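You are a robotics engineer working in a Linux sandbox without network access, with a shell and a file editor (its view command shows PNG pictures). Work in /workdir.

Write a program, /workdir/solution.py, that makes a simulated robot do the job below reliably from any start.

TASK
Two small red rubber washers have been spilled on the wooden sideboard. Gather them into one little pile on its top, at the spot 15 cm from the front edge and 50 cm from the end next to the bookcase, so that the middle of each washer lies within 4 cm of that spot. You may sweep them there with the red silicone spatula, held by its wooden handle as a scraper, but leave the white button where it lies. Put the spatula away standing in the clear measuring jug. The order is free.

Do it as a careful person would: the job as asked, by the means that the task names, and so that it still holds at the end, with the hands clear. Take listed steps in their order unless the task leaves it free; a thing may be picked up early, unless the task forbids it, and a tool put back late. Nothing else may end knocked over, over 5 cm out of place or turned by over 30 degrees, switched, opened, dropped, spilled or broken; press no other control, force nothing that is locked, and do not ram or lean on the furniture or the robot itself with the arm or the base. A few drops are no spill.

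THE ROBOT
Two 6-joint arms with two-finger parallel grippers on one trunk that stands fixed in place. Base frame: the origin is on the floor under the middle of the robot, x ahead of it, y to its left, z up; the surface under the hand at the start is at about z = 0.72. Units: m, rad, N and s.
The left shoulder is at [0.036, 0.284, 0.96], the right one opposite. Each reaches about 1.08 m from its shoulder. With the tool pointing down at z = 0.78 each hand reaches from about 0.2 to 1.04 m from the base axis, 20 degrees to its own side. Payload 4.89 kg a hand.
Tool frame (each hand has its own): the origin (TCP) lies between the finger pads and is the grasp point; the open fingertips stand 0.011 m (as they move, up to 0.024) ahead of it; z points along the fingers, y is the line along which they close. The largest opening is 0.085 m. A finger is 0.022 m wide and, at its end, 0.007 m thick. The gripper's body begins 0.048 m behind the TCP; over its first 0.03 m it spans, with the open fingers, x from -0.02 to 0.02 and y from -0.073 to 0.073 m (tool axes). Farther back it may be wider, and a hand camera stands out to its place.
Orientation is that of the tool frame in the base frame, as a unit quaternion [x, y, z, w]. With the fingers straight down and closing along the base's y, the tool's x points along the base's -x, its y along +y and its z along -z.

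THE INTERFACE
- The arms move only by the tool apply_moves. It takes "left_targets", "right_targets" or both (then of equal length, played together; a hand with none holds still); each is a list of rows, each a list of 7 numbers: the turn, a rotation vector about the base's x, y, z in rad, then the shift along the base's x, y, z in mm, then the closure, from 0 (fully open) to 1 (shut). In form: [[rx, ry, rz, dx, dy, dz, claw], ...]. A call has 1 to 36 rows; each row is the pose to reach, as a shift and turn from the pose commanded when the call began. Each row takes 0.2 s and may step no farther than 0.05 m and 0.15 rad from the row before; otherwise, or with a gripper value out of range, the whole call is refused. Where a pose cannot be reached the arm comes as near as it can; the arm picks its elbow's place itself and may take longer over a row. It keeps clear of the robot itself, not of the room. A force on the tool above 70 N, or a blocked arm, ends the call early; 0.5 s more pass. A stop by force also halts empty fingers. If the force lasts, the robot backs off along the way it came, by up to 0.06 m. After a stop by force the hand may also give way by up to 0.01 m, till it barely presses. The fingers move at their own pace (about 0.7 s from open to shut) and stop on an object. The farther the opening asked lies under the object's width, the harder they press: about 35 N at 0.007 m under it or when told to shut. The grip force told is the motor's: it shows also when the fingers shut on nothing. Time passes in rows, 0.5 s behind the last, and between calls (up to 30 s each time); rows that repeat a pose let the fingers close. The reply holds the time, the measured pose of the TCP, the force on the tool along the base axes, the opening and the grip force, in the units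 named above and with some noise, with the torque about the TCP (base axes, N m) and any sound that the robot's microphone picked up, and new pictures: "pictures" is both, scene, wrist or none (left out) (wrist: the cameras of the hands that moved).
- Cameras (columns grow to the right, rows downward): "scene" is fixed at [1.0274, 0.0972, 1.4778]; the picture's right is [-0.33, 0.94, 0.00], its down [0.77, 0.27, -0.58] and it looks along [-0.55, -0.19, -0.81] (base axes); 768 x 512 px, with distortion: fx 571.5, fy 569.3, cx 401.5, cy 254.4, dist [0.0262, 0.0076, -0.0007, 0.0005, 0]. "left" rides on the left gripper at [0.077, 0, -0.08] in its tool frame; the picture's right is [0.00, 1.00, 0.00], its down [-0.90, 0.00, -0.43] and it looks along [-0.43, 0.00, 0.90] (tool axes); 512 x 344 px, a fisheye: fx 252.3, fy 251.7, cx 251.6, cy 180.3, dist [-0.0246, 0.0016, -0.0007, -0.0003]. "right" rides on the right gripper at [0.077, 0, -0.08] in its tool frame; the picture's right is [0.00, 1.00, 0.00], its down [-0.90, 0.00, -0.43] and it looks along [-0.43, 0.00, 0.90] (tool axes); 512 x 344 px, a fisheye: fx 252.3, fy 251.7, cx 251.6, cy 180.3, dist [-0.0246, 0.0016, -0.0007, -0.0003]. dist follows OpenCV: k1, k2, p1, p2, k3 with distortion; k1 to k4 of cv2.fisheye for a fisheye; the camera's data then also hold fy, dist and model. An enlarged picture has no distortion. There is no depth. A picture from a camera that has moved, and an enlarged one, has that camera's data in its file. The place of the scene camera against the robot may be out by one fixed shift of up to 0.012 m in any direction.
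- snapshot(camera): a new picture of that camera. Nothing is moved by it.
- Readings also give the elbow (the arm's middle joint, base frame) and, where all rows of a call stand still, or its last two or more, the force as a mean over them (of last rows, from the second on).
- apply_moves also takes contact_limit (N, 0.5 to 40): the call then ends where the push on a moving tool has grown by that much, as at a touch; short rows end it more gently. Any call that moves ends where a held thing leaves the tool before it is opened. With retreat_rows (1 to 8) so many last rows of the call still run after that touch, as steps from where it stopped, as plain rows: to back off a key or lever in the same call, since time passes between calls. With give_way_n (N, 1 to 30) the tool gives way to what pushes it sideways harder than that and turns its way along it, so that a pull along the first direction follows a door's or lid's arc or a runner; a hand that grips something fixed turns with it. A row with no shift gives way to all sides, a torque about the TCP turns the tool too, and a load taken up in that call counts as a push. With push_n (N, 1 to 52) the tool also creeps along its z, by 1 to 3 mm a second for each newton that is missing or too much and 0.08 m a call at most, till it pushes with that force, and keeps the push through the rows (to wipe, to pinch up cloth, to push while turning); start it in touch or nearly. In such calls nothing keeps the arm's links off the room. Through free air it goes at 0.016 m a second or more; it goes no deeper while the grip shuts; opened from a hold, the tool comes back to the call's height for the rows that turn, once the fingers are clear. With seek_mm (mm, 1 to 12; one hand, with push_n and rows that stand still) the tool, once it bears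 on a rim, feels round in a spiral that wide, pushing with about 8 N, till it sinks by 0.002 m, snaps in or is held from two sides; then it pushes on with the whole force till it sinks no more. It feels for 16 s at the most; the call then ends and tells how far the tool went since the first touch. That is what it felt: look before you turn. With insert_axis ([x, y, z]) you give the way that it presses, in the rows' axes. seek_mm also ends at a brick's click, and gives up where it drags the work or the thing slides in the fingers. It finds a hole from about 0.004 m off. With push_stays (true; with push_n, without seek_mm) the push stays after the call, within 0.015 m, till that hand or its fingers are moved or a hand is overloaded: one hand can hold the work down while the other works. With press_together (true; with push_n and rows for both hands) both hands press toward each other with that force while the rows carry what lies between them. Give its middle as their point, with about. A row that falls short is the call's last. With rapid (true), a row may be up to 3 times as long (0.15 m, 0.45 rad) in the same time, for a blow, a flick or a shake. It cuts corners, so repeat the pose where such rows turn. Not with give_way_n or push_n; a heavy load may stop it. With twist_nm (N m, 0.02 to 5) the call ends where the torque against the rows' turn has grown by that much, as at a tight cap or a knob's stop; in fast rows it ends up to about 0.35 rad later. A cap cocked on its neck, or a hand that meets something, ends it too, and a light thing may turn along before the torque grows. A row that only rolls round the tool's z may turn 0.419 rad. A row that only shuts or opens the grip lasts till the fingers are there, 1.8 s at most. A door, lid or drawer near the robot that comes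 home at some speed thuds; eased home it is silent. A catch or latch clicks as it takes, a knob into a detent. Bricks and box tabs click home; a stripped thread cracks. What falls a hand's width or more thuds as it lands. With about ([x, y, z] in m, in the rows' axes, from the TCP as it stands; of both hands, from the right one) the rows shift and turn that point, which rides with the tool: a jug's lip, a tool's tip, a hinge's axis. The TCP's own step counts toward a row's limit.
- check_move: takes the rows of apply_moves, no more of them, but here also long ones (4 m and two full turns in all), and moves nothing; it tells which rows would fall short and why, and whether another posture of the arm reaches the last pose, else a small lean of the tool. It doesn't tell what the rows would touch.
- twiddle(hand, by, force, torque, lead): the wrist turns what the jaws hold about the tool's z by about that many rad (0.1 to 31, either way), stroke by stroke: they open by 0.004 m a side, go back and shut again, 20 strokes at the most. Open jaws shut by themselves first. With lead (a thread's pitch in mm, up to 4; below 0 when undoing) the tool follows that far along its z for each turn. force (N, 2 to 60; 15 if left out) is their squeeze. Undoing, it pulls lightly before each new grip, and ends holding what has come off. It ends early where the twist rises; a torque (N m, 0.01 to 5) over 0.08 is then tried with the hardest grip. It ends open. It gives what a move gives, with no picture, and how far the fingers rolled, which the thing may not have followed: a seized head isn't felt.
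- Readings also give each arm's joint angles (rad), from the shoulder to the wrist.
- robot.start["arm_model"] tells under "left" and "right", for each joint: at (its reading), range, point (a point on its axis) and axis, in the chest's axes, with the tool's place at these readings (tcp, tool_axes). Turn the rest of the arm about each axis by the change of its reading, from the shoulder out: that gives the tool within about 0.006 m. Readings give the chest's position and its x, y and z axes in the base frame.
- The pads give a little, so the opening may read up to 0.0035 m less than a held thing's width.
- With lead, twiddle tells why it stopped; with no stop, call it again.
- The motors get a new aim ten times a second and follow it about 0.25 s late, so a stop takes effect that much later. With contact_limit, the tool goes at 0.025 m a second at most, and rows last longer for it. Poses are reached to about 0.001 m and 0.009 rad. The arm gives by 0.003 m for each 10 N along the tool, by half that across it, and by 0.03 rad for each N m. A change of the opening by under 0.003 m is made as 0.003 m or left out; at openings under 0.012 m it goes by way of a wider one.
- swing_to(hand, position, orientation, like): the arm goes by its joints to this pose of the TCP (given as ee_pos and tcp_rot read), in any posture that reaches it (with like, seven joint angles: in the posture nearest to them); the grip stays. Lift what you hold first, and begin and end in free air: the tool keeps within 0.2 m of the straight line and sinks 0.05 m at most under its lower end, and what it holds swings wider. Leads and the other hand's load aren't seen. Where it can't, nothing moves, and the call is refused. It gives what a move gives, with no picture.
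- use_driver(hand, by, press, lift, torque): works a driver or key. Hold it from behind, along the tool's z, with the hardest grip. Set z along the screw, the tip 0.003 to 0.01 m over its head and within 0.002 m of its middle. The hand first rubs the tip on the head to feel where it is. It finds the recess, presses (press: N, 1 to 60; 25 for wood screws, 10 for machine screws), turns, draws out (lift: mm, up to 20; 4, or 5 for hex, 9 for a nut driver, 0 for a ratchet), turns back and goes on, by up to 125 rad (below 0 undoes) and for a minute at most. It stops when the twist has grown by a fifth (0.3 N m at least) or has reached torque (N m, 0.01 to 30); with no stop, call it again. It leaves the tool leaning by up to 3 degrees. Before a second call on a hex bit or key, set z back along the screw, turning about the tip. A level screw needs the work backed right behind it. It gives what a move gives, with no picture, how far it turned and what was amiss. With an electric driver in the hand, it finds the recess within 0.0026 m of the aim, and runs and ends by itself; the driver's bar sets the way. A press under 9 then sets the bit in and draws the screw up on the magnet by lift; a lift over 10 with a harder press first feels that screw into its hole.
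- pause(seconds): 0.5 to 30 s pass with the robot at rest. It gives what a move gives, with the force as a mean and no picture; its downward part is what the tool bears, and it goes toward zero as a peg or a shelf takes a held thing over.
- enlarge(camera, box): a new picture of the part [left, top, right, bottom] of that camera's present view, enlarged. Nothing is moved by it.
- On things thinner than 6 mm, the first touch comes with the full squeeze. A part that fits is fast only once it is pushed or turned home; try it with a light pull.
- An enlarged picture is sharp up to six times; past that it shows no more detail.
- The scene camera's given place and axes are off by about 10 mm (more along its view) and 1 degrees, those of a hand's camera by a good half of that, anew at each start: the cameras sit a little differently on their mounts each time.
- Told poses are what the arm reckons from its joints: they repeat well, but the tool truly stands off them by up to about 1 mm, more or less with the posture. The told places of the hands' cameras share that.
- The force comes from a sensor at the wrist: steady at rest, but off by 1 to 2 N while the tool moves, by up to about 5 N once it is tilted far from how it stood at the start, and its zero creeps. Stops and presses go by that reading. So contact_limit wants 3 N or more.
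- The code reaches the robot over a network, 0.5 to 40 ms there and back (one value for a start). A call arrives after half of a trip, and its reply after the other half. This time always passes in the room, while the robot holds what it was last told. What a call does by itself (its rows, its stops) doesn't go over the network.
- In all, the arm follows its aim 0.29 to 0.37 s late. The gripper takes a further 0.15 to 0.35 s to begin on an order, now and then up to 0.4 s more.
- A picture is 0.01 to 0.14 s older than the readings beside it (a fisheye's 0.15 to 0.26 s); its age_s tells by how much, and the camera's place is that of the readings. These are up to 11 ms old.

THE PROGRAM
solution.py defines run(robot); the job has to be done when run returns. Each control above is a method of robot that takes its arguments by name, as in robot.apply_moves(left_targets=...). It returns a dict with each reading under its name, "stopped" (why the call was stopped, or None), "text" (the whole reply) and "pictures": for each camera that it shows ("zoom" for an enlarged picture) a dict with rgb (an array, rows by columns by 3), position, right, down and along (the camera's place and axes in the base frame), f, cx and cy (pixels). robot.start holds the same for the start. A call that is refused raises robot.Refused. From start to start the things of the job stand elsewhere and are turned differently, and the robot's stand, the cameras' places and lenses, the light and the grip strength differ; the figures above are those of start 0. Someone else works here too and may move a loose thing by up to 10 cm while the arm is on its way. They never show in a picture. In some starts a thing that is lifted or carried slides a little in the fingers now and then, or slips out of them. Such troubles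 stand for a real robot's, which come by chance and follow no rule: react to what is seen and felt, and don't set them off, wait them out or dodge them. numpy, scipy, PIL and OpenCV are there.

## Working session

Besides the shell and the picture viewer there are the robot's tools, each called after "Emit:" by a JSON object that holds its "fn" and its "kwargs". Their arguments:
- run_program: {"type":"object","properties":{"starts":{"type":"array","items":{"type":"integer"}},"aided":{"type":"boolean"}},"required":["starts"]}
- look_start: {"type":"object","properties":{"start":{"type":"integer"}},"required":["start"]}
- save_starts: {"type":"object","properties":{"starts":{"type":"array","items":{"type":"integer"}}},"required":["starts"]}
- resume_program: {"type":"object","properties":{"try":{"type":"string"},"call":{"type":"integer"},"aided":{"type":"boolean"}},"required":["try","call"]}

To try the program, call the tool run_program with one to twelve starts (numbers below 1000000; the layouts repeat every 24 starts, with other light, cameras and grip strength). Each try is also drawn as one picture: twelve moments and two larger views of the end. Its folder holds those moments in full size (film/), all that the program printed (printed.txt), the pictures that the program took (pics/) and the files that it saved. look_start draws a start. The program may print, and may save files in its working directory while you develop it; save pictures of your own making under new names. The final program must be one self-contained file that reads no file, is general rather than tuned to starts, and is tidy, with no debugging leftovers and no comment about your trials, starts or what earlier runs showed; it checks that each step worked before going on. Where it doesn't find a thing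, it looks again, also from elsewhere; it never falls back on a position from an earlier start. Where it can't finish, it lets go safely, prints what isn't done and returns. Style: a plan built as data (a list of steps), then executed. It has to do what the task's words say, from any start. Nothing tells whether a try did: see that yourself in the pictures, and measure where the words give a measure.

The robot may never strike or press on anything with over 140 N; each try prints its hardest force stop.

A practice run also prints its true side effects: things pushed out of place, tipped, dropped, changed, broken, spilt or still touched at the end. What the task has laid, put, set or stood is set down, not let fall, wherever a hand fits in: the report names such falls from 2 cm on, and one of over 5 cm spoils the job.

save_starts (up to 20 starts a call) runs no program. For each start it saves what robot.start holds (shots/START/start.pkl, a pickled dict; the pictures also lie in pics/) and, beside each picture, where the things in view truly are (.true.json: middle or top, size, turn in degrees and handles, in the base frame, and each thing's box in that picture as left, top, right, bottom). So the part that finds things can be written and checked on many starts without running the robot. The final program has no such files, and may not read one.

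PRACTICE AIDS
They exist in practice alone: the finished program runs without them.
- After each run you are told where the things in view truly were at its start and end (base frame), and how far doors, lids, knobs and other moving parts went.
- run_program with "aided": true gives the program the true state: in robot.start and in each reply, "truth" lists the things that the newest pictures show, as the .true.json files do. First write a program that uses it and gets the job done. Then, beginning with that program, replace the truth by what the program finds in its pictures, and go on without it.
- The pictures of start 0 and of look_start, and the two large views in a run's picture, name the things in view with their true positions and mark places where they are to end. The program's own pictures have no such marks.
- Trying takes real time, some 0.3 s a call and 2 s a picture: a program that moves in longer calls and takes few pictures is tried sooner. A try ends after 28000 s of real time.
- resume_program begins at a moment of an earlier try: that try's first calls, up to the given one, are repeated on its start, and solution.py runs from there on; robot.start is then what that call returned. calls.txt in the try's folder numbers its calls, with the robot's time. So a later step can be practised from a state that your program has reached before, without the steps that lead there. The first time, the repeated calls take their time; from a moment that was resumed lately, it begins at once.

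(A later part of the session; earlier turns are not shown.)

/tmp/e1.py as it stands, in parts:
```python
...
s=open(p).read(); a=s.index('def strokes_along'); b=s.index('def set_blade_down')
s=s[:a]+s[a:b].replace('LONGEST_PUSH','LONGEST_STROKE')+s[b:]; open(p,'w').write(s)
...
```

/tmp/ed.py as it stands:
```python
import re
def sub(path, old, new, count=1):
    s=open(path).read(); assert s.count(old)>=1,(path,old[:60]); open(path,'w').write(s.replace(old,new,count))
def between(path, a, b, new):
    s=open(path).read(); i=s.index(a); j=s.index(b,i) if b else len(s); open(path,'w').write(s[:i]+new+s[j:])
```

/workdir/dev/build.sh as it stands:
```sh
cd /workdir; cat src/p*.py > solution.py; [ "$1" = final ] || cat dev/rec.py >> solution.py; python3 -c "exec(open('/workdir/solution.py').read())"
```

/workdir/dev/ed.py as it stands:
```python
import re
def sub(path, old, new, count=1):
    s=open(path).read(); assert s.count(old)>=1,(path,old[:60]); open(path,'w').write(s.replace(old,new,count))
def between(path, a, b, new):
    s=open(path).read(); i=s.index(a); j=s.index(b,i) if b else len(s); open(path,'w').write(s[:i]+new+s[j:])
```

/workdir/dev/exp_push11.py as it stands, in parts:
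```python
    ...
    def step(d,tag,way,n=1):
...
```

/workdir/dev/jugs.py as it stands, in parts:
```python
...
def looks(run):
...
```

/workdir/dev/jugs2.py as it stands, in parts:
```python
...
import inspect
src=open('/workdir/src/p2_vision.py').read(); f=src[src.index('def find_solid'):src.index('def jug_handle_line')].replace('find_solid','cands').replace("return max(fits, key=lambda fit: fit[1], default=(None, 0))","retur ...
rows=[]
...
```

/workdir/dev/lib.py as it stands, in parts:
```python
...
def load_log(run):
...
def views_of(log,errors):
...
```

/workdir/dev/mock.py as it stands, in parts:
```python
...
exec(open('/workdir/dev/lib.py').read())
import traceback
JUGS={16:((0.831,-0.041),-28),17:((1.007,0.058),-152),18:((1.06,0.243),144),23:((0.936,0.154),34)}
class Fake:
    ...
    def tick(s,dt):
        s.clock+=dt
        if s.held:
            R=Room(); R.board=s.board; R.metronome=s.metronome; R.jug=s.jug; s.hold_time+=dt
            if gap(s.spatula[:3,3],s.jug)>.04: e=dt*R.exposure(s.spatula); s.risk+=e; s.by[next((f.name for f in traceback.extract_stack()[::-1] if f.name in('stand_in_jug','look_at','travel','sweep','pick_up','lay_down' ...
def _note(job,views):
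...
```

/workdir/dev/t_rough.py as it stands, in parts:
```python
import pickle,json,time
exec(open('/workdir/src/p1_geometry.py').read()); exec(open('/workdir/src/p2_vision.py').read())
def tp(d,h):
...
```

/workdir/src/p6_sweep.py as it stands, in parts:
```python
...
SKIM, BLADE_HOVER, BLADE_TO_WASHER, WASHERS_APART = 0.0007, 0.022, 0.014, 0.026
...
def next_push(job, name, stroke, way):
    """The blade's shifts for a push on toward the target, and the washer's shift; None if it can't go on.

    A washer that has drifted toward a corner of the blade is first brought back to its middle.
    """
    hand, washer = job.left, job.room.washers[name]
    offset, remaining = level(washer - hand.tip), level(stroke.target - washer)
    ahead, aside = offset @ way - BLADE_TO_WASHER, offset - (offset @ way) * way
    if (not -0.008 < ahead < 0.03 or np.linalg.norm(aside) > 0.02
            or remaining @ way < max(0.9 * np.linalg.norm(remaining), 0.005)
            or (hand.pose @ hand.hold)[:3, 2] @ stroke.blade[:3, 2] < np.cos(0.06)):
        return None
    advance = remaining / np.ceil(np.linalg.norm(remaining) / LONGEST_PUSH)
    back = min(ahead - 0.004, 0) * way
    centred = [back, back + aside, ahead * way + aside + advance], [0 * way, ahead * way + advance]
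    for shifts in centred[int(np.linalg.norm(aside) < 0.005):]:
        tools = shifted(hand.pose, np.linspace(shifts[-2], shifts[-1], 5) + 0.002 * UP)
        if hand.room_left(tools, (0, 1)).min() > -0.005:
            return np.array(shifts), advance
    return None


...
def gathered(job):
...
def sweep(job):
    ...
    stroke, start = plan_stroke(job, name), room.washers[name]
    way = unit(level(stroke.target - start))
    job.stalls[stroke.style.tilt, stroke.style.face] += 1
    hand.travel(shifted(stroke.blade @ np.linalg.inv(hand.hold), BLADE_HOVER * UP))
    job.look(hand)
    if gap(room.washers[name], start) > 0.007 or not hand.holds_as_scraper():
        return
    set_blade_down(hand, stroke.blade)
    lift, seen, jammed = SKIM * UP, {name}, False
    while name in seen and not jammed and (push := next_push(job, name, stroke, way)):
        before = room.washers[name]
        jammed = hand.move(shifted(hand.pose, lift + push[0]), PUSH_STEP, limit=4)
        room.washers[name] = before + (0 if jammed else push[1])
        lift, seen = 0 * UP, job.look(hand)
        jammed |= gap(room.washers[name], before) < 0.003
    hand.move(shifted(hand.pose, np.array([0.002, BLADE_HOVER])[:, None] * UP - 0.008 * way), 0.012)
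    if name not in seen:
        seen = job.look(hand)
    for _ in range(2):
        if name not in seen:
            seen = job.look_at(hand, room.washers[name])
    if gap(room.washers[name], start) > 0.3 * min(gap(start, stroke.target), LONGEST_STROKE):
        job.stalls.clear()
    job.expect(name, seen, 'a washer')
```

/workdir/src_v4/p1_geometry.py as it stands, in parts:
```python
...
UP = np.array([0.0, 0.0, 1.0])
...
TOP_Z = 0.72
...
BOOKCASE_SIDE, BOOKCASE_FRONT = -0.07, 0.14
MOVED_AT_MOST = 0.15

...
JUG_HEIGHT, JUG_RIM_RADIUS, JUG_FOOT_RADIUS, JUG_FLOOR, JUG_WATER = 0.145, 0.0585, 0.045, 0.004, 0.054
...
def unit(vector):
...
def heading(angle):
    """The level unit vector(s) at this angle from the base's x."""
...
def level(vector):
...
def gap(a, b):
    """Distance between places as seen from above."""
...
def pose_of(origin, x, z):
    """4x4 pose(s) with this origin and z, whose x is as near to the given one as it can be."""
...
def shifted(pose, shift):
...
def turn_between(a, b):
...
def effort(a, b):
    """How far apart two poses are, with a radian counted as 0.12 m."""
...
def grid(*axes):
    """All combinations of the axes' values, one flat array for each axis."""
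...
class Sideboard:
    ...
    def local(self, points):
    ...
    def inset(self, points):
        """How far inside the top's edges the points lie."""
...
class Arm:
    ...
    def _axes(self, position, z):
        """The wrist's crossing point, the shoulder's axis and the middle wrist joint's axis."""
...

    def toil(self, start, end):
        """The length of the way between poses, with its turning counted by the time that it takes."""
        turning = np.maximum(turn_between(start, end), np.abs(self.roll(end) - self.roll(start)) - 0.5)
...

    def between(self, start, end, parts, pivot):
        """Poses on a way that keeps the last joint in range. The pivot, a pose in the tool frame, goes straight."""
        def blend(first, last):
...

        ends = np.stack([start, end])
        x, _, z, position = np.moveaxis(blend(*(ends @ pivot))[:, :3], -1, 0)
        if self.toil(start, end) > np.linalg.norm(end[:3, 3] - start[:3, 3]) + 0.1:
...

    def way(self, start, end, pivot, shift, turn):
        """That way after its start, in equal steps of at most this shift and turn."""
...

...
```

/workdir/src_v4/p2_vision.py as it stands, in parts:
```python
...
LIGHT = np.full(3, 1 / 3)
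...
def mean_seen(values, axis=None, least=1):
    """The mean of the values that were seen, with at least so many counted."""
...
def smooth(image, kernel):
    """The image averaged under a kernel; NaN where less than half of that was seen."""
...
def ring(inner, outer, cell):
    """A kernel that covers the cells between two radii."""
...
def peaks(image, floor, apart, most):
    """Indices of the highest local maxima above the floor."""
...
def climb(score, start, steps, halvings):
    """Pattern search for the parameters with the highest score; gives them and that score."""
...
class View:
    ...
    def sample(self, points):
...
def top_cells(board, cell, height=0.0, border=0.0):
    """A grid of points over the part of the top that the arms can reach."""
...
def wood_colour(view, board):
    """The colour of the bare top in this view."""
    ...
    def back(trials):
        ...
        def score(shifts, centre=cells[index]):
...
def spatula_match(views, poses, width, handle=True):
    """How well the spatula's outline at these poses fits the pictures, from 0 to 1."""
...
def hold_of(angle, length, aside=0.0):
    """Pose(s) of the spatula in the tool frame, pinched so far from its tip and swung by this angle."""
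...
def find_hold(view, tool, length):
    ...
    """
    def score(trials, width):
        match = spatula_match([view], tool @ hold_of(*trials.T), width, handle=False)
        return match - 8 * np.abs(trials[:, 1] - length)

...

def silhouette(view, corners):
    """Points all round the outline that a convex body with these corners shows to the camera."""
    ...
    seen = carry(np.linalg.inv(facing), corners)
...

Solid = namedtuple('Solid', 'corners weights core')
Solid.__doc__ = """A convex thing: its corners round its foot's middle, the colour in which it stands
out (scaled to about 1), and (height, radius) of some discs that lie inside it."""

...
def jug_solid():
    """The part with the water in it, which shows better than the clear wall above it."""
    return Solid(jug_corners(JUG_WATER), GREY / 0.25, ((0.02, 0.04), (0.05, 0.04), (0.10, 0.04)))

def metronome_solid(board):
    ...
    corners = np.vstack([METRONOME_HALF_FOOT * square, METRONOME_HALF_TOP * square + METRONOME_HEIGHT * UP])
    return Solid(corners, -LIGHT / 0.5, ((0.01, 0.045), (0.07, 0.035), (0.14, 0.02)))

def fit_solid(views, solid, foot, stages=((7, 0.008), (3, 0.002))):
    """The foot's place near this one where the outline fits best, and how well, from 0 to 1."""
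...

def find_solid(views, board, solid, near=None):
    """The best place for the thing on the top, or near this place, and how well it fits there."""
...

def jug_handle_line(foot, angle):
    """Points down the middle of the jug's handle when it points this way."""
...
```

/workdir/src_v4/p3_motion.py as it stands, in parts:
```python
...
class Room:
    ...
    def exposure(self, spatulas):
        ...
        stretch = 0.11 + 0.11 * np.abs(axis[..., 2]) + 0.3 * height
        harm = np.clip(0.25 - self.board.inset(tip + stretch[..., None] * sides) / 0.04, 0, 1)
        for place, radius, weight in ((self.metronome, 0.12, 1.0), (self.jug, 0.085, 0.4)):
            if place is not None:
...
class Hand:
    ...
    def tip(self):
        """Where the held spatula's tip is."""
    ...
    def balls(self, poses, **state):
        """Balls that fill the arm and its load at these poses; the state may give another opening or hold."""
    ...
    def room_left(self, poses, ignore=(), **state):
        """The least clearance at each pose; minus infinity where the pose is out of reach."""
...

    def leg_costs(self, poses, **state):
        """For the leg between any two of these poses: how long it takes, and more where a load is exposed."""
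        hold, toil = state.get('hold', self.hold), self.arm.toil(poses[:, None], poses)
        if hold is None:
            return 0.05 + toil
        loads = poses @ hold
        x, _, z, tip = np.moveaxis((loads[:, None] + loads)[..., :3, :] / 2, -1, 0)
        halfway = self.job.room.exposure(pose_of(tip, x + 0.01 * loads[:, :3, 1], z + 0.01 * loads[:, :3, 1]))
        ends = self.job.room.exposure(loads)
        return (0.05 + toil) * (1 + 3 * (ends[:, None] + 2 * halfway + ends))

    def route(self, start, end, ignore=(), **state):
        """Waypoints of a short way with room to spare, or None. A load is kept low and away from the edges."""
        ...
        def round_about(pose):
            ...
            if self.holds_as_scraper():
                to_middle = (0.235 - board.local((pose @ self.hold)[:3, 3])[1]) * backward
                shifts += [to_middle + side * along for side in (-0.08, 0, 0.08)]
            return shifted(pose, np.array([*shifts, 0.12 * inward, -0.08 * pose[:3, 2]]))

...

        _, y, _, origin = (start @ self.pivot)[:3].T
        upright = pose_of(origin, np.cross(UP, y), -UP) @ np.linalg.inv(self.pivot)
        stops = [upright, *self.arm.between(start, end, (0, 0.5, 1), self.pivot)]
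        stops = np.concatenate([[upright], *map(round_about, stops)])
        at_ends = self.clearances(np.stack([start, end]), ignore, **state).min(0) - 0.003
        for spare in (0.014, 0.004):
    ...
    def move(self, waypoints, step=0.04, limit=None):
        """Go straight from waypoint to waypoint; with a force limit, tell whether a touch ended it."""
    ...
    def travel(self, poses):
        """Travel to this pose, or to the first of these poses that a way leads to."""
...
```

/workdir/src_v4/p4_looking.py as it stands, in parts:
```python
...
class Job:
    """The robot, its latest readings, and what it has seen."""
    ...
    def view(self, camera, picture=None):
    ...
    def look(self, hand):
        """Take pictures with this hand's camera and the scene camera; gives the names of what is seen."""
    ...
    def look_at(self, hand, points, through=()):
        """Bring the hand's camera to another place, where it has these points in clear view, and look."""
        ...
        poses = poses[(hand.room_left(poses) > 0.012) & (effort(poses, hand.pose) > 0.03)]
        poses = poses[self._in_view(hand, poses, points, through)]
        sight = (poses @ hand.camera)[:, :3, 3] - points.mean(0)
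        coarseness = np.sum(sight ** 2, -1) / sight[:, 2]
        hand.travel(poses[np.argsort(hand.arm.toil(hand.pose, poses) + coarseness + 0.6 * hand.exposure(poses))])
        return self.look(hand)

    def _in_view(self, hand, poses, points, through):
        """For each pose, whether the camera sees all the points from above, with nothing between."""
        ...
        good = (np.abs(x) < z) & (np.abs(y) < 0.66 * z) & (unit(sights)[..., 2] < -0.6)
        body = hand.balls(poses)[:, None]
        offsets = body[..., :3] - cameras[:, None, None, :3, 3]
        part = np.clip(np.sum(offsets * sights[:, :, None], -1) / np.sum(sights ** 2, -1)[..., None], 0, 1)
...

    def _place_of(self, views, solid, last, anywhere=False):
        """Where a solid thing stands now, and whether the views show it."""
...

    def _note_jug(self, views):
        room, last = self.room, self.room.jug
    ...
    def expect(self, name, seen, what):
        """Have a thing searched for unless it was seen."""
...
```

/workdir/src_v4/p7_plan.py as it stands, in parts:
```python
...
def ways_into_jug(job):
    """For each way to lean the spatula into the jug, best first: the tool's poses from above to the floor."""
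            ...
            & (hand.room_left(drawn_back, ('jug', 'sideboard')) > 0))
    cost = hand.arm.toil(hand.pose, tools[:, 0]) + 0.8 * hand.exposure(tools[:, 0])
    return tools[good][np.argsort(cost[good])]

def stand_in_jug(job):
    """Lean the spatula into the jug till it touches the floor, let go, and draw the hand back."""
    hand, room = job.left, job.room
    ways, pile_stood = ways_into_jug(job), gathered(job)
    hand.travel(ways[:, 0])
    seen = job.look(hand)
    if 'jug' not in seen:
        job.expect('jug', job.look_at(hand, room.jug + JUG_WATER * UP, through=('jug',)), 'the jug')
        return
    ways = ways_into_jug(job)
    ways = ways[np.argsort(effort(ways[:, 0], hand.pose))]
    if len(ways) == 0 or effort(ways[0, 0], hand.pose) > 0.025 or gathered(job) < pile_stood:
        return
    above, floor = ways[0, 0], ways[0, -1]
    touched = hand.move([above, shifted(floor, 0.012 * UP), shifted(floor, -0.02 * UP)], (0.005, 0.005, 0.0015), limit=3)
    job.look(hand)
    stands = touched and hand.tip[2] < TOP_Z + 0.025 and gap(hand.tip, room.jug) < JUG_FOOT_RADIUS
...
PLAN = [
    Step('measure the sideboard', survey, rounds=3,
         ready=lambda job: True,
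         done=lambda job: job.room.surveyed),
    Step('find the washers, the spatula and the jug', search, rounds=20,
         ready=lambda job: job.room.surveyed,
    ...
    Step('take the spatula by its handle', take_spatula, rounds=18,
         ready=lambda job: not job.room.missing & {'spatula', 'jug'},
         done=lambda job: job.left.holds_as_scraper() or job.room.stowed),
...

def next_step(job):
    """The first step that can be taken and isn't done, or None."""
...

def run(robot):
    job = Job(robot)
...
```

```bash
cd /workdir; cp -r src src_v5; python3 - <<'E'
import sys; sys.path.insert(0,'dev')
from ed import sub, between
# vision
p='src/p2_vision.py'
between(p,"    def score(trials, width):\n        match = spatula_match([view], tool @ hold_of","def silhouette",'''    def score(trials, width=2):
        match = spatula_match([view], tool @ hold_of(*trials.T), width, handle=False)
        return match - 8 * np.abs(trials[:, 1] - length)

    starts = np.column_stack(grid(np.radians(np.arange(-30, 90, 1.5)), length, np.arange(-2, 3) * 0.005))
    start = starts[np.argmax(score(starts, 6))]
    best, match = climb(score, start, (0.01, 0.008, 0.002), 4)
    if abs(best[1] - length) < 0.007:
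        best = climb(score, start, (0.01, 0, 0.002), 4)[0]
    return hold_of(*best) if match > 0.25 else None


''')
sub(p,"""Solid = namedtuple('Solid', 'corners weights core')
Solid.__doc__ = \"\"\"A convex thing: its corners round its foot's middle, the colour in which it stands
out (scaled to about 1), and (height, radius) of some discs that lie inside it.\"\"\"""","""Solid = namedtuple('Solid', 'corners weights core light')
Solid.__doc__ = \"\"\"A convex thing: its corners round its foot's middle, the colour in which it stands out
(scaled to about 1), (height, radius) of some discs inside it, and how much lighter than the wood it may be.\"\"\"""")
sub(p,"((0.02, 0.04), (0.05, 0.04), (0.10, 0.04)))","((0.02, 0.04), (0.05, 0.04), (0.10, 0.04)), (-0.05, 0.42))")
sub(p,"((0.01, 0.045), (0.07, 0.035), (0.14, 0.02)))","((0.01, 0.045), (0.07, 0.035), (0.14, 0.02)), (-np.inf, 0))")
between(p,"def find_solid","def jug_handle_line",'''def shows_solid(views, solid, foot):
    """Whether the views take in most of the outline that the thing would have at this place."""
    return sum(np.isfinite(view.sample(silhouette(view, foot + solid.corners))[:, 0]).mean() for view in views) > 0.8


def find_solid(views, board, solid, near=None):
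    """The best place for the thing on the top, or near this place, and how well it fits there."""
    def allowed(places):
        return (board.inset(places) > 0.03) & (near is None or gap(places, near) < MOVED_AT_MOST)

    def light(foot):
        inside = foot + 0.02 * heading(np.linspace(0, 6, 12)) + 0.02 * UP
        return mean_seen(np.array([view.sample(inside) - wood for view, wood in zip(views, woods)]) @ LIGHT)

    cell, woods = 0.006, [wood_colour(view, board) for view in views]
    layers = [smooth(np.clip((view.sample(top_cells(board, cell, height)) - wood) @ solid.weights, -1, 2),
                     ring(0, radius, cell)) for view, wood in zip(views, woods) for height, radius in solid.core]
    cells = top_cells(board, cell)
    filled = allowed(cells) * mean_seen(np.sqrt(np.maximum(layers, 0)), 0, len(solid.core))
    fits = [fit_solid(views, solid, cells[index]) for index in peaks(filled, 0.3, 11, 6)]
    fits = [fit for fit in fits if allowed(fit[0]) and solid.light[0] < light(fit[0]) < solid.light[1]]
    return max(fits, key=lambda fit: fit[1], default=(None, 0))


''')
sub('src/p1_geometry.py',"MOVED_AT_MOST = 0.15","MOVED_AT_MOST = 0.13")
p='src/p4_looking.py'
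between(p,"    def _place_of","    def _note_jug",'''    def _place_of(self, views, solid, last, lost=False):
        """Where a solid thing stands now, and whether the views show it. While hidden, it stays where it was."""
        place, match = (None, 0) if last is None else fit_solid(views, solid, last)
        if match < 0.55 and (lost or last is None or shows_solid(views, solid, last)):
            other, other_match = find_solid(views, self.room.board, solid, None if lost else last)
            if other_match > max(match + 0.12, 0.5):
                place, match = other, other_match
        return (place, True) if match > 0.42 else (last, False)

''')
sub(p,"self._in_view(hand, poses, points, through)]","self.in_view(hand, poses, points, through)]")
sub(p,"def _in_view(","def in_view(")
sub(p,"0.6 * hand.exposure(poses)","2 * hand.exposure(poses)")
# geometry
p='src/p1_geometry.py'
between(p,"        ends = np.stack([start, end])\n        x, _, z, position","    def way(",'''        ends = np.stack(np.broadcast_arrays(start, end))
        x, _, z, position = np.moveaxis(blend(*(ends @ pivot))[..., :3, :], -1, 0)
        roll = blend(*np.unwrap([self.roll(ends), self.roll(ends @ pivot)], axis=0)[1])[..., None]
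        axis = self._axes(position, unit(z))[2]
        rolled = -axis * np.cos(roll) - np.cross(unit(z), axis) * np.sin(roll)
        wide = self.turning(start, end) > 0.33
        return pose_of(position, np.where(wide[..., None], rolled, x), z) @ np.linalg.inv(pivot)

''')
between(p,"    def toil(","    def between(",'''    def turning(self, start, end):
        """The turn between poses, or that of the last joint where it has to go the long way round."""
        return np.maximum(turn_between(start, end), np.abs(self.roll(end) - self.roll(start)) - 0.5)

    def toil(self, start, end):
        """The length of the way between poses, with its turning counted by the time that it takes."""
        return np.linalg.norm(end[..., :3, 3] - start[..., :3, 3], axis=-1) + 0.3 * self.turning(start, end)

''')
# motion
p='src/p3_motion.py'
sub(p,'''        harm = np.clip(0.25 - self.board.inset(tip + stretch[..., None] * sides) / 0.04, 0, 1)
''','''        u, v, _ = np.moveaxis(self.board.local(tip + stretch[..., None] * sides), -1, 0)
        off_the_top, on_the_wall = 0.25 - np.minimum(u, v) / 0.04, (v + 0.06 - self.board.depth) / 0.04
        harm = np.maximum(np.clip(off_the_top, 0, 1), 0.5 * np.clip(on_the_wall, 0, 1))
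''')
between(p,"    def leg_costs","    def route(",'''    def leg_costs(self, poses, **state):
        """For the leg between any two of these poses: how long it takes, and more where a load is exposed."""
        hold, toil = state.get('hold', self.hold), 0.05 + self.arm.toil(poses[:, None], poses)
        if hold is None:
            return toil
        first, last = np.triu_indices(len(poses), 1)
        on_the_way = self.arm.between(poses[first], poses[last], (0.1, 0.3, 0.5, 0.7, 0.9), self.pivot)
        exposure = np.zeros_like(toil)
        exposure[first, last] = self.job.room.exposure(on_the_way @ hold).mean(0)
        return toil * (1 + 25 * (exposure + exposure.T))

''')
sub(p,'''                to_middle = (0.235 - board.local((pose @ self.hold)[:3, 3])[1]) * backward
                shifts += [to_middle + side * along for side in (-0.08, 0, 0.08)]
''','''                v = board.local((pose @ self.hold)[:3, 3])[1]
                shifts += [(lane - v) * backward + side * along for lane in (0.15, 0.26) for side in (-0.08, 0, 0.08)]
''')
sub(p,'''        _, y, _, origin = (start @ self.pivot)[:3].T
        upright = pose_of(origin, np.cross(UP, y), -UP) @ np.linalg.inv(self.pivot)
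        stops = [upright, *self.arm.between(start, end, (0, 0.5, 1), self.pivot)]
        stops = np.concatenate([[upright], *map(round_about, stops)])
''','''        _, y, z, origin = (start @ self.pivot)[:3].T
        steep = pose_of(origin, np.cross(UP, y), 0.2 * level(z) - UP) @ np.linalg.inv(self.pivot)
        stops = [steep, *self.arm.between(start, end, (0, 0.5, 1), self.pivot)]
        stops = np.concatenate([[steep], *map(round_about, stops)])
''')
# sweep
p='src/p6_sweep.py'
sub(p,'''    if (not -0.008 < ahead < 0.03 or np.linalg.norm(aside) > 0.02
''','''    sag = TOP_Z + SKIM - hand.tip[2]
    if (not -0.008 < ahead < 0.03 or np.linalg.norm(aside) > 0.02 or abs(sag) > 0.0015
''')
sub(p,"            return np.array(shifts), advance","            return np.array(shifts) + sag * UP, advance")
sub(p,"    lift, seen, jammed = SKIM * UP, {name}, False","    seen, jammed = {name}, False")
sub(p,"lift + push[0]","push[0]")
sub(p,"        lift, seen = 0 * UP, job.look(hand)","        seen = job.look(hand)")
# jug
p='src/p7_plan.py'
between(p,"def stand_in_jug","    touched = hand.move([above",'''def stand_in_jug(job):
    """Lean the spatula into the jug till it touches the floor, let go, and draw the hand back."""
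    hand, room = job.left, job.room
    ways, pile_stood, water = ways_into_jug(job), gathered(job), room.jug + JUG_WATER * UP
    short_of = shifted(ways[:, :1], -np.arange(0, 0.2, 0.04)[:, None] * unit(level(ways[:, :1, :3, 2])))
    short_of = short_of.reshape(-1, 4, 4)[hand.room_left(short_of).ravel() > 0.005]
    hand.travel(short_of[job.in_view(hand, short_of, water[None], ('jug',))])
    if 'jug' not in job.look(hand):
        job.expect('jug', job.look_at(hand, water, through=('jug',)), 'the jug')
    ways = ways_into_jug(job)
    ways = ways[np.argsort(effort(ways[:, 0], hand.pose))]
    if len(ways) == 0 or effort(ways[0, 0], hand.pose) > 0.2 or gathered(job) < pile_stood:
        return
    above, floor = ways[0, 0], ways[0, -1]
    hand.travel(above)
''')
E
export OMP_NUM_THREADS=1; (python3 dev/mock.py $(seq 0 11) > /tmp/m1a.txt &  python3 dev/mock.py $(seq 12 23) > /tmp/m1b.txt; wait); cat /tmp/m1a.txt /tmp/m1b.txt | sed 's/|.*L0.22[0-9]/|/' | cut -c1-220
```

```text
0 206s hold 95 risk 5 trav4.1 cpu 17| | [10, 14] {'Trying to stand the spatula in the jug: there is no free way for the left arm.': 8, 'Not done: the spatula stands in the jug': 1, 'Not done: the hands are clear': 1}
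1 211s hold 106 risk 5 trav4.6 cpu 15| | [26, 10] {'Trying to stand the spatula in the jug: there is no free way for the left arm.': 8, 'Not done: the spatula stands in the jug': 1, 'Not done: the hands are clear': 1}
2 216s hold 117 risk 4 trav3.4 cpu 4| | [18, 10] {'Trying to stand the spatula in the jug: there is no free way for the left arm.': 8, 'Not done: the spatula stands in the jug': 1, 'Not done: the hands are clear': 1}
3 235s hold 148 risk 4 trav2.3 swee1.1 cpu 5| | [14, 14] {'Trying to stand the spatula in the jug: there is no free way for the left arm.': 8, 'Not done: the spatula stands in the jug': 1, 'Not done: the hands are clear'
4 200s hold 100 risk 5 trav2.9 swee1.3 cpu 3| | [14, 10] {'Trying to stand the spatula in the jug: there is no free way for the left arm.': 8, 'Not done: the spatula stands in the jug': 1, 'Not done: the hands are clear'
5 239s hold 151 risk 4 trav3.3 cpu 5| | [9, 17] {'Trying to stand the spatula in the jug: there is no free way for the left arm.': 8, 'Not done: the spatula stands in the jug': 1, 'Not done: the hands are clear': 1}
6 183s hold 92 risk 6 trav5.3 cpu 7| | [14, 10] {'Trying to stand the spatula in the jug: there is no free way for the left arm.': 8, 'Not done: the spatula stands in the jug': 1, 'Not done: the hands are clear': 1}
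7 190s hold 87 risk 2 trav1.3 cpu 7| | [21, 13] {'Trying to stand the spatula in the jug: there is no free way for the left arm.': 8, 'Not done: the spatula stands in the jug': 1, 'Not done: the hands are clear': 1}
8 189s hold 90 risk 2 trav1.0 swee0.9 cpu 6| | [16, 9] {'Trying to stand the spatula in the jug: there is no free way for the left arm.': 8, 'Not done: the spatula stands in the jug': 1, 'Not done: the hands are clear': 
9 193s hold 90 risk 3 trav2.5 cpu 6| | [15, 14] {'Trying to stand the spatula in the jug: there is no free way for the left arm.': 8, 'Not done: the spatula stands in the jug': 1, 'Not done: the hands are clear': 1}
10 193s hold 91 risk 5 trav4.1 cpu 3| | [8, 20] {'Trying to stand the spatula in the jug: there is no free way for the left arm.': 8, 'Not done: the spatula stands in the jug': 1, 'Not done: the hands are clear': 1}
11 189s hold 87 risk 3 trav2.2 cpu 3| | [11, 14] {'Trying to stand the spatula in the jug: there is no free way for the left arm.': 8, 'Not done: the spatula stands in the jug': 1, 'Not done: the hands are clear': 1}
12 180s hold 92 risk 7 trav2.1 swee4.1 cpu 4| | [8, 18] {'Trying to stand the spatula in the jug: there is no free way for the left arm.': 8, 'Not done: the spatula stands in the jug': 1, 'Not done: the hands are clear':
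13 234s hold 143 risk 5 trav3.7 cpu 5| | [23, 11] {'Trying to stand the spatula in the jug: there is no free way for the left arm.': 8, 'Not done: the spatula stands in the jug': 1, 'Not done: the hands are clear': 1}
14 206s hold 115 risk 6 trav1.6 swee4.0 cpu 6| | [10, 15] {'Trying to stand the spatula in the jug: there is no free way for the left arm.': 8, 'Not done: the spatula stands in the jug': 1, 'Not done: the hands are clear
15 228s hold 136 risk 2 trav0.7 cpu 10| | [17, 11] {'Trying to stand the spatula in the jug: there is no free way for the left arm.': 8, 'Not done: the spatula stands in the jug': 1, 'Not done: the hands are clear': 1}
16 175s hold 87 risk 4 trav3.0 cpu 3| | [6, 19] {'Trying to stand the spatula in the jug: there is no free way for the left arm.': 8, 'Not done: the spatula stands in the jug': 1, 'Not done: the hands are clear': 1}
17 183s hold 96 risk 4 trav3.2 cpu 4| | [16, 15] {'Trying to stand the spatula in the jug: there is no free way for the left arm.': 8, 'Not done: the spatula stands in the jug': 1, 'Not done: the hands are clear': 1}
18 224s hold 123 risk 2 trav1.0 cpu 4| | [21, 10] {'Trying to stand the spatula in the jug: there is no free way for the left arm.': 8, 'Not done: the spatula stands in the jug': 1, 'Not done: the hands are clear': 1}
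19 198s hold 108 risk 4 trav3.4 cpu 4| | [10, 14] {'Trying to stand the spatula in the jug: there is no free way for the left arm.': 8, 'Not done: the spatula stands in the jug': 1, 'Not done: the hands are clear': 1}
20 194s hold 95 risk 4 trav3.4 cpu 5| | [4, 20] {'Trying to stand the spatula in the jug: there is no free way for the left arm.': 8, 'Not done: the spatula stands in the jug': 1, 'Not done: the hands are clear': 1}
21 216s hold 128 risk 4 trav2.5 swee0.7 cpu 4| | [15, 24] {'Trying to stand the spatula in the jug: there is no free way for the left arm.': 8, 'Not done: the spatula stands in the jug': 1, 'Not done: the hands are clear
22 251s hold 150 risk 12 trav4.5 swee7.0 cpu 5| | [15, 9] {'Trying to stand the spatula in the jug: there is no free way for the left arm.': 8, 'Not done: the spatula stands in the jug': 1, 'Not done: the hands are clear
23 222s hold 137 risk 7 trav5.1 swee1.2 cpu 5| | [18, 18] {'Trying to stand the spatula in the jug: there is no free way for the left arm.': 8, 'Not done: the spatula stands in the jug': 1, 'Not done: the hands are clear
```

```bash
cd /workdir; python3 - <<'E'
import sys; sys.path.insert(0,'dev')
from ed import sub, between
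p='src/p4_looking.py'
sub(p,"        body = hand.balls(poses)[:, None]\n","        body = hand.balls(poses, hold=None if 'spatula' in through else hand.hold)[:, None]\n")
p='src/p7_plan.py'
sub(p,"water[None], ('jug',))])","water[None], ('jug', 'spatula'))])")
sub(p,"ready=lambda job: not job.room.missing & {'spatula', 'jug'},","ready=lambda job: not job.room.missing & {'spatula', 'jug'} and not given_up(job, stand_in_jug),")
between(p,"def next_step","def run(",'''def given_up(job, action):
    return any(step.action is action and job.rounds[action] >= step.rounds for step in PLAN)


def next_step(job):
    """The first step that can be taken and isn't done, or None."""
    return next((step for step in PLAN
                 if not given_up(job, step.action) and step.ready(job) and not step.done(job)), None)


''')
E
cat > dev/mockall.sh <<'E'
cd /workdir; export OMP_NUM_THREADS=1; (python3 dev/mock.py $(seq 0 11 | sed "s/$/$1/") > /tmp/m1a.txt &  python3 dev/mock.py $(seq 12 23 | sed "s/$/$1/") > /tmp/m1b.txt; wait); cat /tmp/m1a.txt /tmp/m1b.txt | sed 's/|.*L0.22[0-9]/|/' | cut -c1-${2:-170}
E
sh dev/mockall.sh
```

```text
0 172s hold 82 risk 4 trav2.4 travJ0.8 cpu 17| -6b 11f jug | [10, 14] 
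1 175s hold 92 risk 4 trav2.7 cpu 8| 11f 11f jug | [26, 10] 
2 189s hold 113 risk 4 trav3.3 cpu 2| 11f 11f jug | [18, 10] 
3 213s hold 148 risk 8 trav2.0 swee1.1 travJ2.7 stanJ1.8 cpu 5| 11f -6f 11f 11f jug | [14, 14] 
4 175s hold 98 risk 6 trav2.6 swee1.3 travJ1.3 cpu 3| 11f -6b jug | [14, 10] 
5 216s hold 152 risk 8 trav3.1 travJ2.7 stanJ1.8 cpu 4| 11f 11b -6f 11f jug | [9, 17] 
6 155s hold 87 risk 9 trav4.1 travJ2.6 stanJ1.8 cpu 5| -6b 11f jug | [14, 10] 
7 161s hold 82 risk 2 trav1.1 cpu 4| -6b -6b jug | [21, 13] 
8 162s hold 85 risk 4 trav0.8 swee0.9 travJ1.3 stanJ1.2 cpu 7| 11f -6b jug | [16, 9] 
9 170s hold 90 risk 7 trav2.3 travJ2.5 stanJ1.8 cpu 7| -6b 11f jug | [15, 14] 
10 163s hold 84 risk 5 trav2.9 travJ1.9 cpu 3| -6b 11f jug | [8, 20] 
11 162s hold 84 risk 3 trav2.0 cpu 3| 11f 11f jug | [11, 14] 
12 153s hold 87 risk 8 trav1.8 swee4.1 travJ1.2 stanJ1.0 cpu 5| 11f 11b jug | [8, 18] 
13 207s hold 139 risk 6 trav3.4 travJ1.3 cpu 6| -6b -6f 11f 11f jug | [23, 11] 
14 178s hold 109 risk 8 trav1.1 swee4.0 travJ1.6 stanJ1.5 cpu 9| 11f 11f 11b jug | [10, 15] 
15 200s hold 131 risk 2 trav0.5 cpu 4| -6b 11f 11b 11f jug | [17, 11] 
16 150s hold 84 risk 8 trav2.8 travJ2.9 stanJ1.8 cpu 3| -6b 11f jug | [6, 19] 
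17 159s hold 95 risk 8 trav3.0 travJ2.7 stanJ1.8 cpu 3| -6b 11f jug | [16, 15] 
18 195s hold 116 risk 2  cpu 4| 11f 11b 11b jug | [21, 10] 
19 167s hold 100 risk 7 trav2.0 travJ3.5 stanJ1.2 cpu 3| -6b 11f jug | [10, 14] 
20 174s hold 96 risk 8 trav3.2 travJ2.9 stanJ1.2 cpu 4| -6b 11f jug | [4, 20] 
21 181s hold 116 risk 3 trav1.8 swee0.7 cpu 5| 11f 11f -6f jug | [15, 24] 
22 226s hold 147 risk 16 trav4.4 swee7.0 travJ2.7 stanJ1.8 cpu 7| -6b -6f* -6f -6f jug | [15, 9] 
23 199s hold 136 risk 10 trav4.9 swee1.2 travJ3.7 cpu 6| -6b 11f* 11f 11f jug | [18, 18] 
```

```bash
cd /workdir; python3 - <<'E'
import sys; sys.path.insert(0,'dev')
from ed import sub
sub('dev/mock.py',"            if gap(s.spatula[:3,3],s.jug)>.04: e=","            if TRACE and R.exposure(s.spatula)>.3 and gap(s.spatula[:3,3],s.jug)>.04: print('   %.1f dt%.1f e%.2f'%(s.clock,dt,R.exposure(s.spatula)),(1000*s.board.local(s.spatula[:3,3])).round().astype(int),(s.board.axes@s.spatula[:3,2]).round(2),(s.board.axes@s.spatula[:3,0]).round(1),file=sys.stderr)\n            if gap(s.spatula[:3,3],s.jug)>.04: e=")
sub('dev/mock.py',"import traceback\n","import traceback,os\nTRACE=os.environ.get('TRACE')\n")
E
for n in 6 23; do TRACE=1 OMP_NUM_THREADS=1 python3 dev/mock.py $n 2>&1 | awk 'NR%2==1' | cut -c1-90; done
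```

```text
   73.4 dt0.2 e0.32 [518 212  27] [ 0.21  0.3  -0.93] [ 0.3 -0.9 -0.2]
   73.8 dt0.2 e0.91 [501 198  26] [ 0.15  0.21 -0.97] [ 0.1 -1.  -0.2]
   74.5 dt0.5 e1.02 [484 184  24] [ 0.09  0.12 -0.99] [-0.2 -1.  -0.1]
   74.9 dt0.2 e0.99 [476 178  24] [ 0.06  0.08 -1.  ] [-0.3 -1.  -0.1]
   75.3 dt0.2 e0.49 [459 164  23] [-0.01 -0.   -1.  ] [-0.5 -0.9  0. ]
   95.4 dt0.2 e0.35 [413 132  22] [ 0.01 -0.03 -1.  ] [ 0.1 -1.   0. ]
   95.8 dt0.2 e0.36 [413 126  22] [ 0.04 -0.02 -1.  ] [ 0.4 -0.9  0. ]
   96.2 dt0.2 e0.31 [413 121  22] [ 0.06 -0.01 -1.  ] [ 0.6 -0.8  0. ]
   96.6 dt0.2 e1.00 [413 116  22] [ 0.09  0.01 -1.  ] [ 0.8 -0.6  0.1]
   97.0 dt0.2 e0.98 [412 110  22] [ 0.11  0.02 -0.99] [ 0.9 -0.4  0.1]
   97.4 dt0.2 e1.02 [412 105  22] [ 0.13  0.03 -0.99] [ 1.  -0.2  0.1]
   122.7 dt0.2 e0.48 [622 238  84] [ 0.23  0.11 -0.97] [ 0.6 -0.8  0.1]
   123.1 dt0.2 e0.32 [641 260  96] [ 0.24  0.11 -0.96] [ 0.4 -0.9 -0. ]
   127.2 dt0.2 e0.46 [796 130 170] [ 0.3   0.17 -0.94] [-0.8 -0.5 -0.3]
   127.6 dt0.2 e1.17 [812  97 170] [ 0.3   0.17 -0.94] [-0.8 -0.5 -0.3]
   129.6 dt0.6 e1.17 [812  97 170] [ 0.3   0.17 -0.94] [-0.8 -0.5 -0.3]
   130.0 dt0.2 e0.93 [835 111 170] [ 0.3   0.17 -0.94] [-0.8 -0.5 -0.3]
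   67.1 dt0.2 e0.43 [561 221  35] [ 0.01  0.85 -0.52] [-0.9  0.2  0.3]
   67.5 dt0.2 e0.43 [566 214  33] [ 0.02  0.78 -0.63] [-1.   0.2  0.2]
   70.2 dt0.5 e0.81 [597 174  26] [ 0.04  0.16 -0.99] [-0.5 -0.8 -0.2]
   70.6 dt0.2 e1.03 [600 170  25] [ 0.04  0.12 -0.99] [-0.4 -0.9 -0.1]
   71.0 dt0.2 e0.74 [605 163  24] [ 0.04  0.04 -1.  ] [-0.2 -1.  -0. ]
   71.4 dt0.2 e0.34 [611 157  23] [ 0.04 -0.04 -1.  ] [ 0.1 -1.   0. ]
   90.3 dt0.2 e1.02 [425  28  22] [ 0.08 -0.04 -1.  ] [ 0.8 -0.6  0.1]
   115.4 dt0.2 e0.45 [332  38  22] [ 0.12 -0.05 -0.99] [ 0.9 -0.4  0.1]
   115.8 dt0.2 e1.02 [344  54  22] [ 0.12 -0.07 -0.99] [ 0.9 -0.5  0.1]
   116.2 dt0.2 e1.02 [367  86  22] [ 0.1  -0.11 -0.99] [ 0.7 -0.7  0.1]
   135.4 dt0.2 e1.02 [390  68  23] [ 0.1  -0.12 -0.99] [ 0.7 -0.7  0.2]
   135.8 dt0.2 e1.02 [361  14  22] [ 0.12 -0.08 -0.99] [ 0.8 -0.5  0.1]
   164.6 dt0.2 e0.80 [513  80  50] [ 0.21  0.05 -0.98] [ 0.9 -0.3  0.2]
   166.0 dt0.2 e0.31 [569  86  88] [ 0.25  0.04 -0.97] [ 0.3 -0.9  0.1]
   166.4 dt0.2 e0.63 [586  88  99] [ 0.27  0.03 -0.96] [ 0.1 -1.  -0. ]
   166.8 dt0.2 e0.98 [602  89 110] [ 0.28  0.03 -0.96] [-0.1 -1.  -0.1]
   167.2 dt0.2 e1.12 [618  91 121] [ 0.29  0.03 -0.96] [-0.4 -0.9 -0.1]
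   167.6 dt0.2 e1.13 [634  93 132] [ 0.3   0.02 -0.95] [-0.6 -0.8 -0.2]
   168.3 dt0.5 e1.14 [651  94 143] [ 0.31  0.02 -0.95] [-0.7 -0.6 -0.3]
   168.7 dt0.2 e1.15 [659  95 148] [ 0.32  0.02 -0.95] [-0.8 -0.5 -0.3]
23 199s hold 136 risk 10 trav4.9 swee1.2 travJ3.7 cpu 5| l:a90,L0.123 laid [0.45 0.18] -0 
```

```bash
cd /workdir; python3 - <<'E'
import sys; sys.path.insert(0,'dev')
from ed import sub
sub('src/p7_plan.py',"0.8 * hand.exposure(tools[:, 0])","2.5 * hand.exposure(tools[:, 0])")
E
sh dev/mockall.sh "" 75 | cut -d' ' -f1,5-12 | paste - - | cut -c1-200; sh dev/build.sh; cat dev/t_survey.py | head -20 | cut -c1-200
```

```text
0 risk 4 trav2.4 travJ0.8 cpu 23| -6b 11f	1 risk 4 trav2.7 cpu 14| 11f 11f jug
2 risk 4 trav3.3 cpu 4| 11f 11f jug	3 risk 8 trav2.0 swee1.1 travJ2.7 stanJ1.8 cpu 4|
4 risk 6 trav2.6 swee1.3 travJ1.3 cpu 2| 11f	5 risk 8 trav3.1 travJ2.7 stanJ1.8 cpu 5| 11f
6 risk 9 trav4.1 travJ2.7 stanJ1.8 cpu 5| -6b	7 risk 2 trav1.1 cpu 5| -6b -6b jug
8 risk 4 trav0.8 swee0.9 travJ1.3 stanJ1.2 cpu 5|	9 risk 7 trav2.3 travJ2.4 stanJ1.8 cpu 5| -6b
10 risk 5 trav2.9 travJ1.9 cpu 2| -6b 11f	11 risk 3 trav2.0 cpu 4| 11f 11f jug
12 risk 8 trav1.8 swee4.1 travJ1.1 stanJ1.0 cpu 5|	13 risk 5 trav3.4 travJ1.3 cpu 5| -6b -6f
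14 risk 8 trav1.1 swee4.0 travJ1.6 stanJ1.5 cpu 7|	15 risk 2 trav0.5 cpu 4| -6b 11f 11b
16 risk 6 trav2.8 travJ2.1 stanJ1.1 cpu 3| -6b	17 risk 8 trav3.0 travJ2.7 stanJ1.8 cpu 5| -6b
18 risk 2  cpu 3| 11f 11b 11b	19 risk 7 trav2.0 travJ3.5 stanJ1.2 cpu 3| -6b
20 risk 8 trav3.2 travJ2.9 stanJ1.2 cpu 3| -6b	21 risk 3 trav1.8 swee0.7 cpu 4| 11f 11f
22 risk 16 trav4.3 swee7.0 travJ2.7 stanJ1.8 cpu 7|	23 risk 10 trav4.9 swee1.2 travJ3.7 cpu 4| -6b
exec(open('/workdir/dev/lib.py').read())
for run in sys.argv[1:]:
    s=int(run.split('start')[1]); log=load_log(run); errors=new_errors(); V=views_of(log,errors); T=true_board(s); tr=all_truth(log[:14])+truth(s)
    get=lambda n:[np.array(t.get('centre',t.get('top'))) for t in tr if t['name']==n]
    t0=time.time(); b=rough_sideboard(V[:3]); W=V[3:11]
    b=find_end(W,b); e0=T.local(b.at(0,.22))[0]
    calibrate(W,b,errors); t1=time.time()
    b=fit_edges(W,b); t2=time.time()
    print(run,'end0 %.3f'%e0,'spot err',(1000*(T.local(b.at(.5,.15))-[.5,.15,0]))[:2].round(1),'ang %.2f depth %.4f'%(np.degrees(azimuth(b.backward)-azimuth(T.backward)),b.depth),'t %.1f %.1f'%(t1-t0,
    for name,w in(('tap washer',RED),('coat button',WHITE)):
        print('  ',name,[v.camera[0]+':'+','.join('%.1f'%(1000*min(gap(p,q) for q in get(name))) for p in find_discs(v,b,w)) for v in W])
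    t2=time.time();P=find_spatula(W,b); sp=[t for t in tr if t['name']=='silicone spatula'][0]
    print('   spatula',None if P is None else ((1000*(carry(P,np.array([[0,0,-.133]]))[0]-sp['centre']))[:2].round(1),round(np.degrees(azimuth(P[:3,2]))-sp['yaw'],1)),end=' ')
    j,m=find_solid(W,b,jug_solid()); tj=[t for t in tr if t['name']=='water jug']
    a=find_jug_handle(W,j)
    print('jug',(1000*(j-tj[0]['top']))[:2].round(1) if tj else j.round(3),round(m,2),'handle',a and round((np.degrees(a)-(tj[0]['yaw'] if tj else 0)+180)%360-180),end=' ')
    j,m=find_solid(W,b,metronome_solid(b)); print('metro',(1000*(j-get('metronome')[0]))[:2].round(1),round(m,2),'t %.1f'%(time.time()-t2))
```

```bash
cd /workdir; cat > dev/jugs3.py <<'E'
exec(open('/workdir/dev/jugs.py').read().split("if __name__")[0])
rng=np.random.default_rng(0); tally=Counter()
class J: pass
for run in sys.argv[1:]:
    L=list(looks(run)); st,b=L[0][2],L[0][3]; job=J(); job.room=J(); job.room.board=b; jug,met=st['jug'],st['metronome']
    W=[v for v in views_of(load_log(run)[:L[0][0]-1],st['errors'])][3:11]
    (j,m),(k,n)=find_solid(W,b,jug_solid()),find_solid(W,b,metronome_solid(b))
    print(run[9:],'jug',j is not None and round(1000*gap(j,jug)),'%.2f'%m,'met',k is not None and round(1000*gap(k,met)),'%.2f'%n,end='; ')
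    for i,r,st,b,views in L[::3]:
        if run.endswith('92') and i>131: break
        last=jug+rng.uniform(.02,.1)*heading(rng.uniform(0,7)); p,seen=Job._place_of(job,views,jug_solid(),last)
        key='unseen' if not seen else 'ok' if gap(p,jug)<.01 else 'wrong'; tally[key]+=1
        if key=='wrong': print('\n WRONG',i,round(1000*gap(last,jug)),round(1000*gap(p,jug)))
print('\n',tally)
E
export OMP_NUM_THREADS=1; R=($(ls runs | grep -E "^(030|029)")); (python3 dev/jugs3.py ${R[@]:0:12} >/tmp/a.txt & python3 dev/jugs3.py ${R[@]:12} > /tmp/b.txt; wait) 2>&1 | tail -5; cat /tmp/a.txt /tmp/b.txt
```

```text
65 jug 1 0.84 met 0 0.60; 66 jug 1 0.78 met 1 0.67; 67 jug 1 0.87 met 1 0.62; 68 jug 1 0.78 met 0 0.67; 69 jug 0 0.71 met 1 0.72; 70 jug 1 0.82 met 1 0.66; 71 jug 0 0.86 met 0 0.65; 72 jug 0 0.81 met 0 0.62; 73 jug 0 0.82 met 0 0.61; 74 jug 0 0.90 met 0 0.66; 75 jug 0 0.83 met 0 0.64; 76 jug 0 0.84 met 0 0.64; 
 Counter({'ok': 85, 'unseen': 6})
77 jug 0 0.81 met 0 0.69; 78 jug 0 0.84 met 0 0.68; 79 jug 0 0.83 met 1 0.64; 82 jug 0 0.83 met 0 0.68; 85 jug 1 0.81 met 0 0.66; 87 jug 1 0.82 met 0 0.66; 91 jug 1 0.80 met 2 0.63; 92 jug 0 0.83 met 1 0.67; 94 jug 0 0.79 met 0 0.64; 95 jug 0 0.83 met 0 0.69; 96 jug 0 0.85 met 0 0.70; 99 jug 0 0.85 met 0 0.59; 
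 Counter({'ok': 94, 'unseen': 5})
```

```bash
cd /workdir; sed -i 's/max(match + 0.12, 0.5)/max(match + 0.12, 0.45)/' src/p4_looking.py; sh dev/build.sh; grep -c "0.12, 0.45" solution.py
```

```text
1
```

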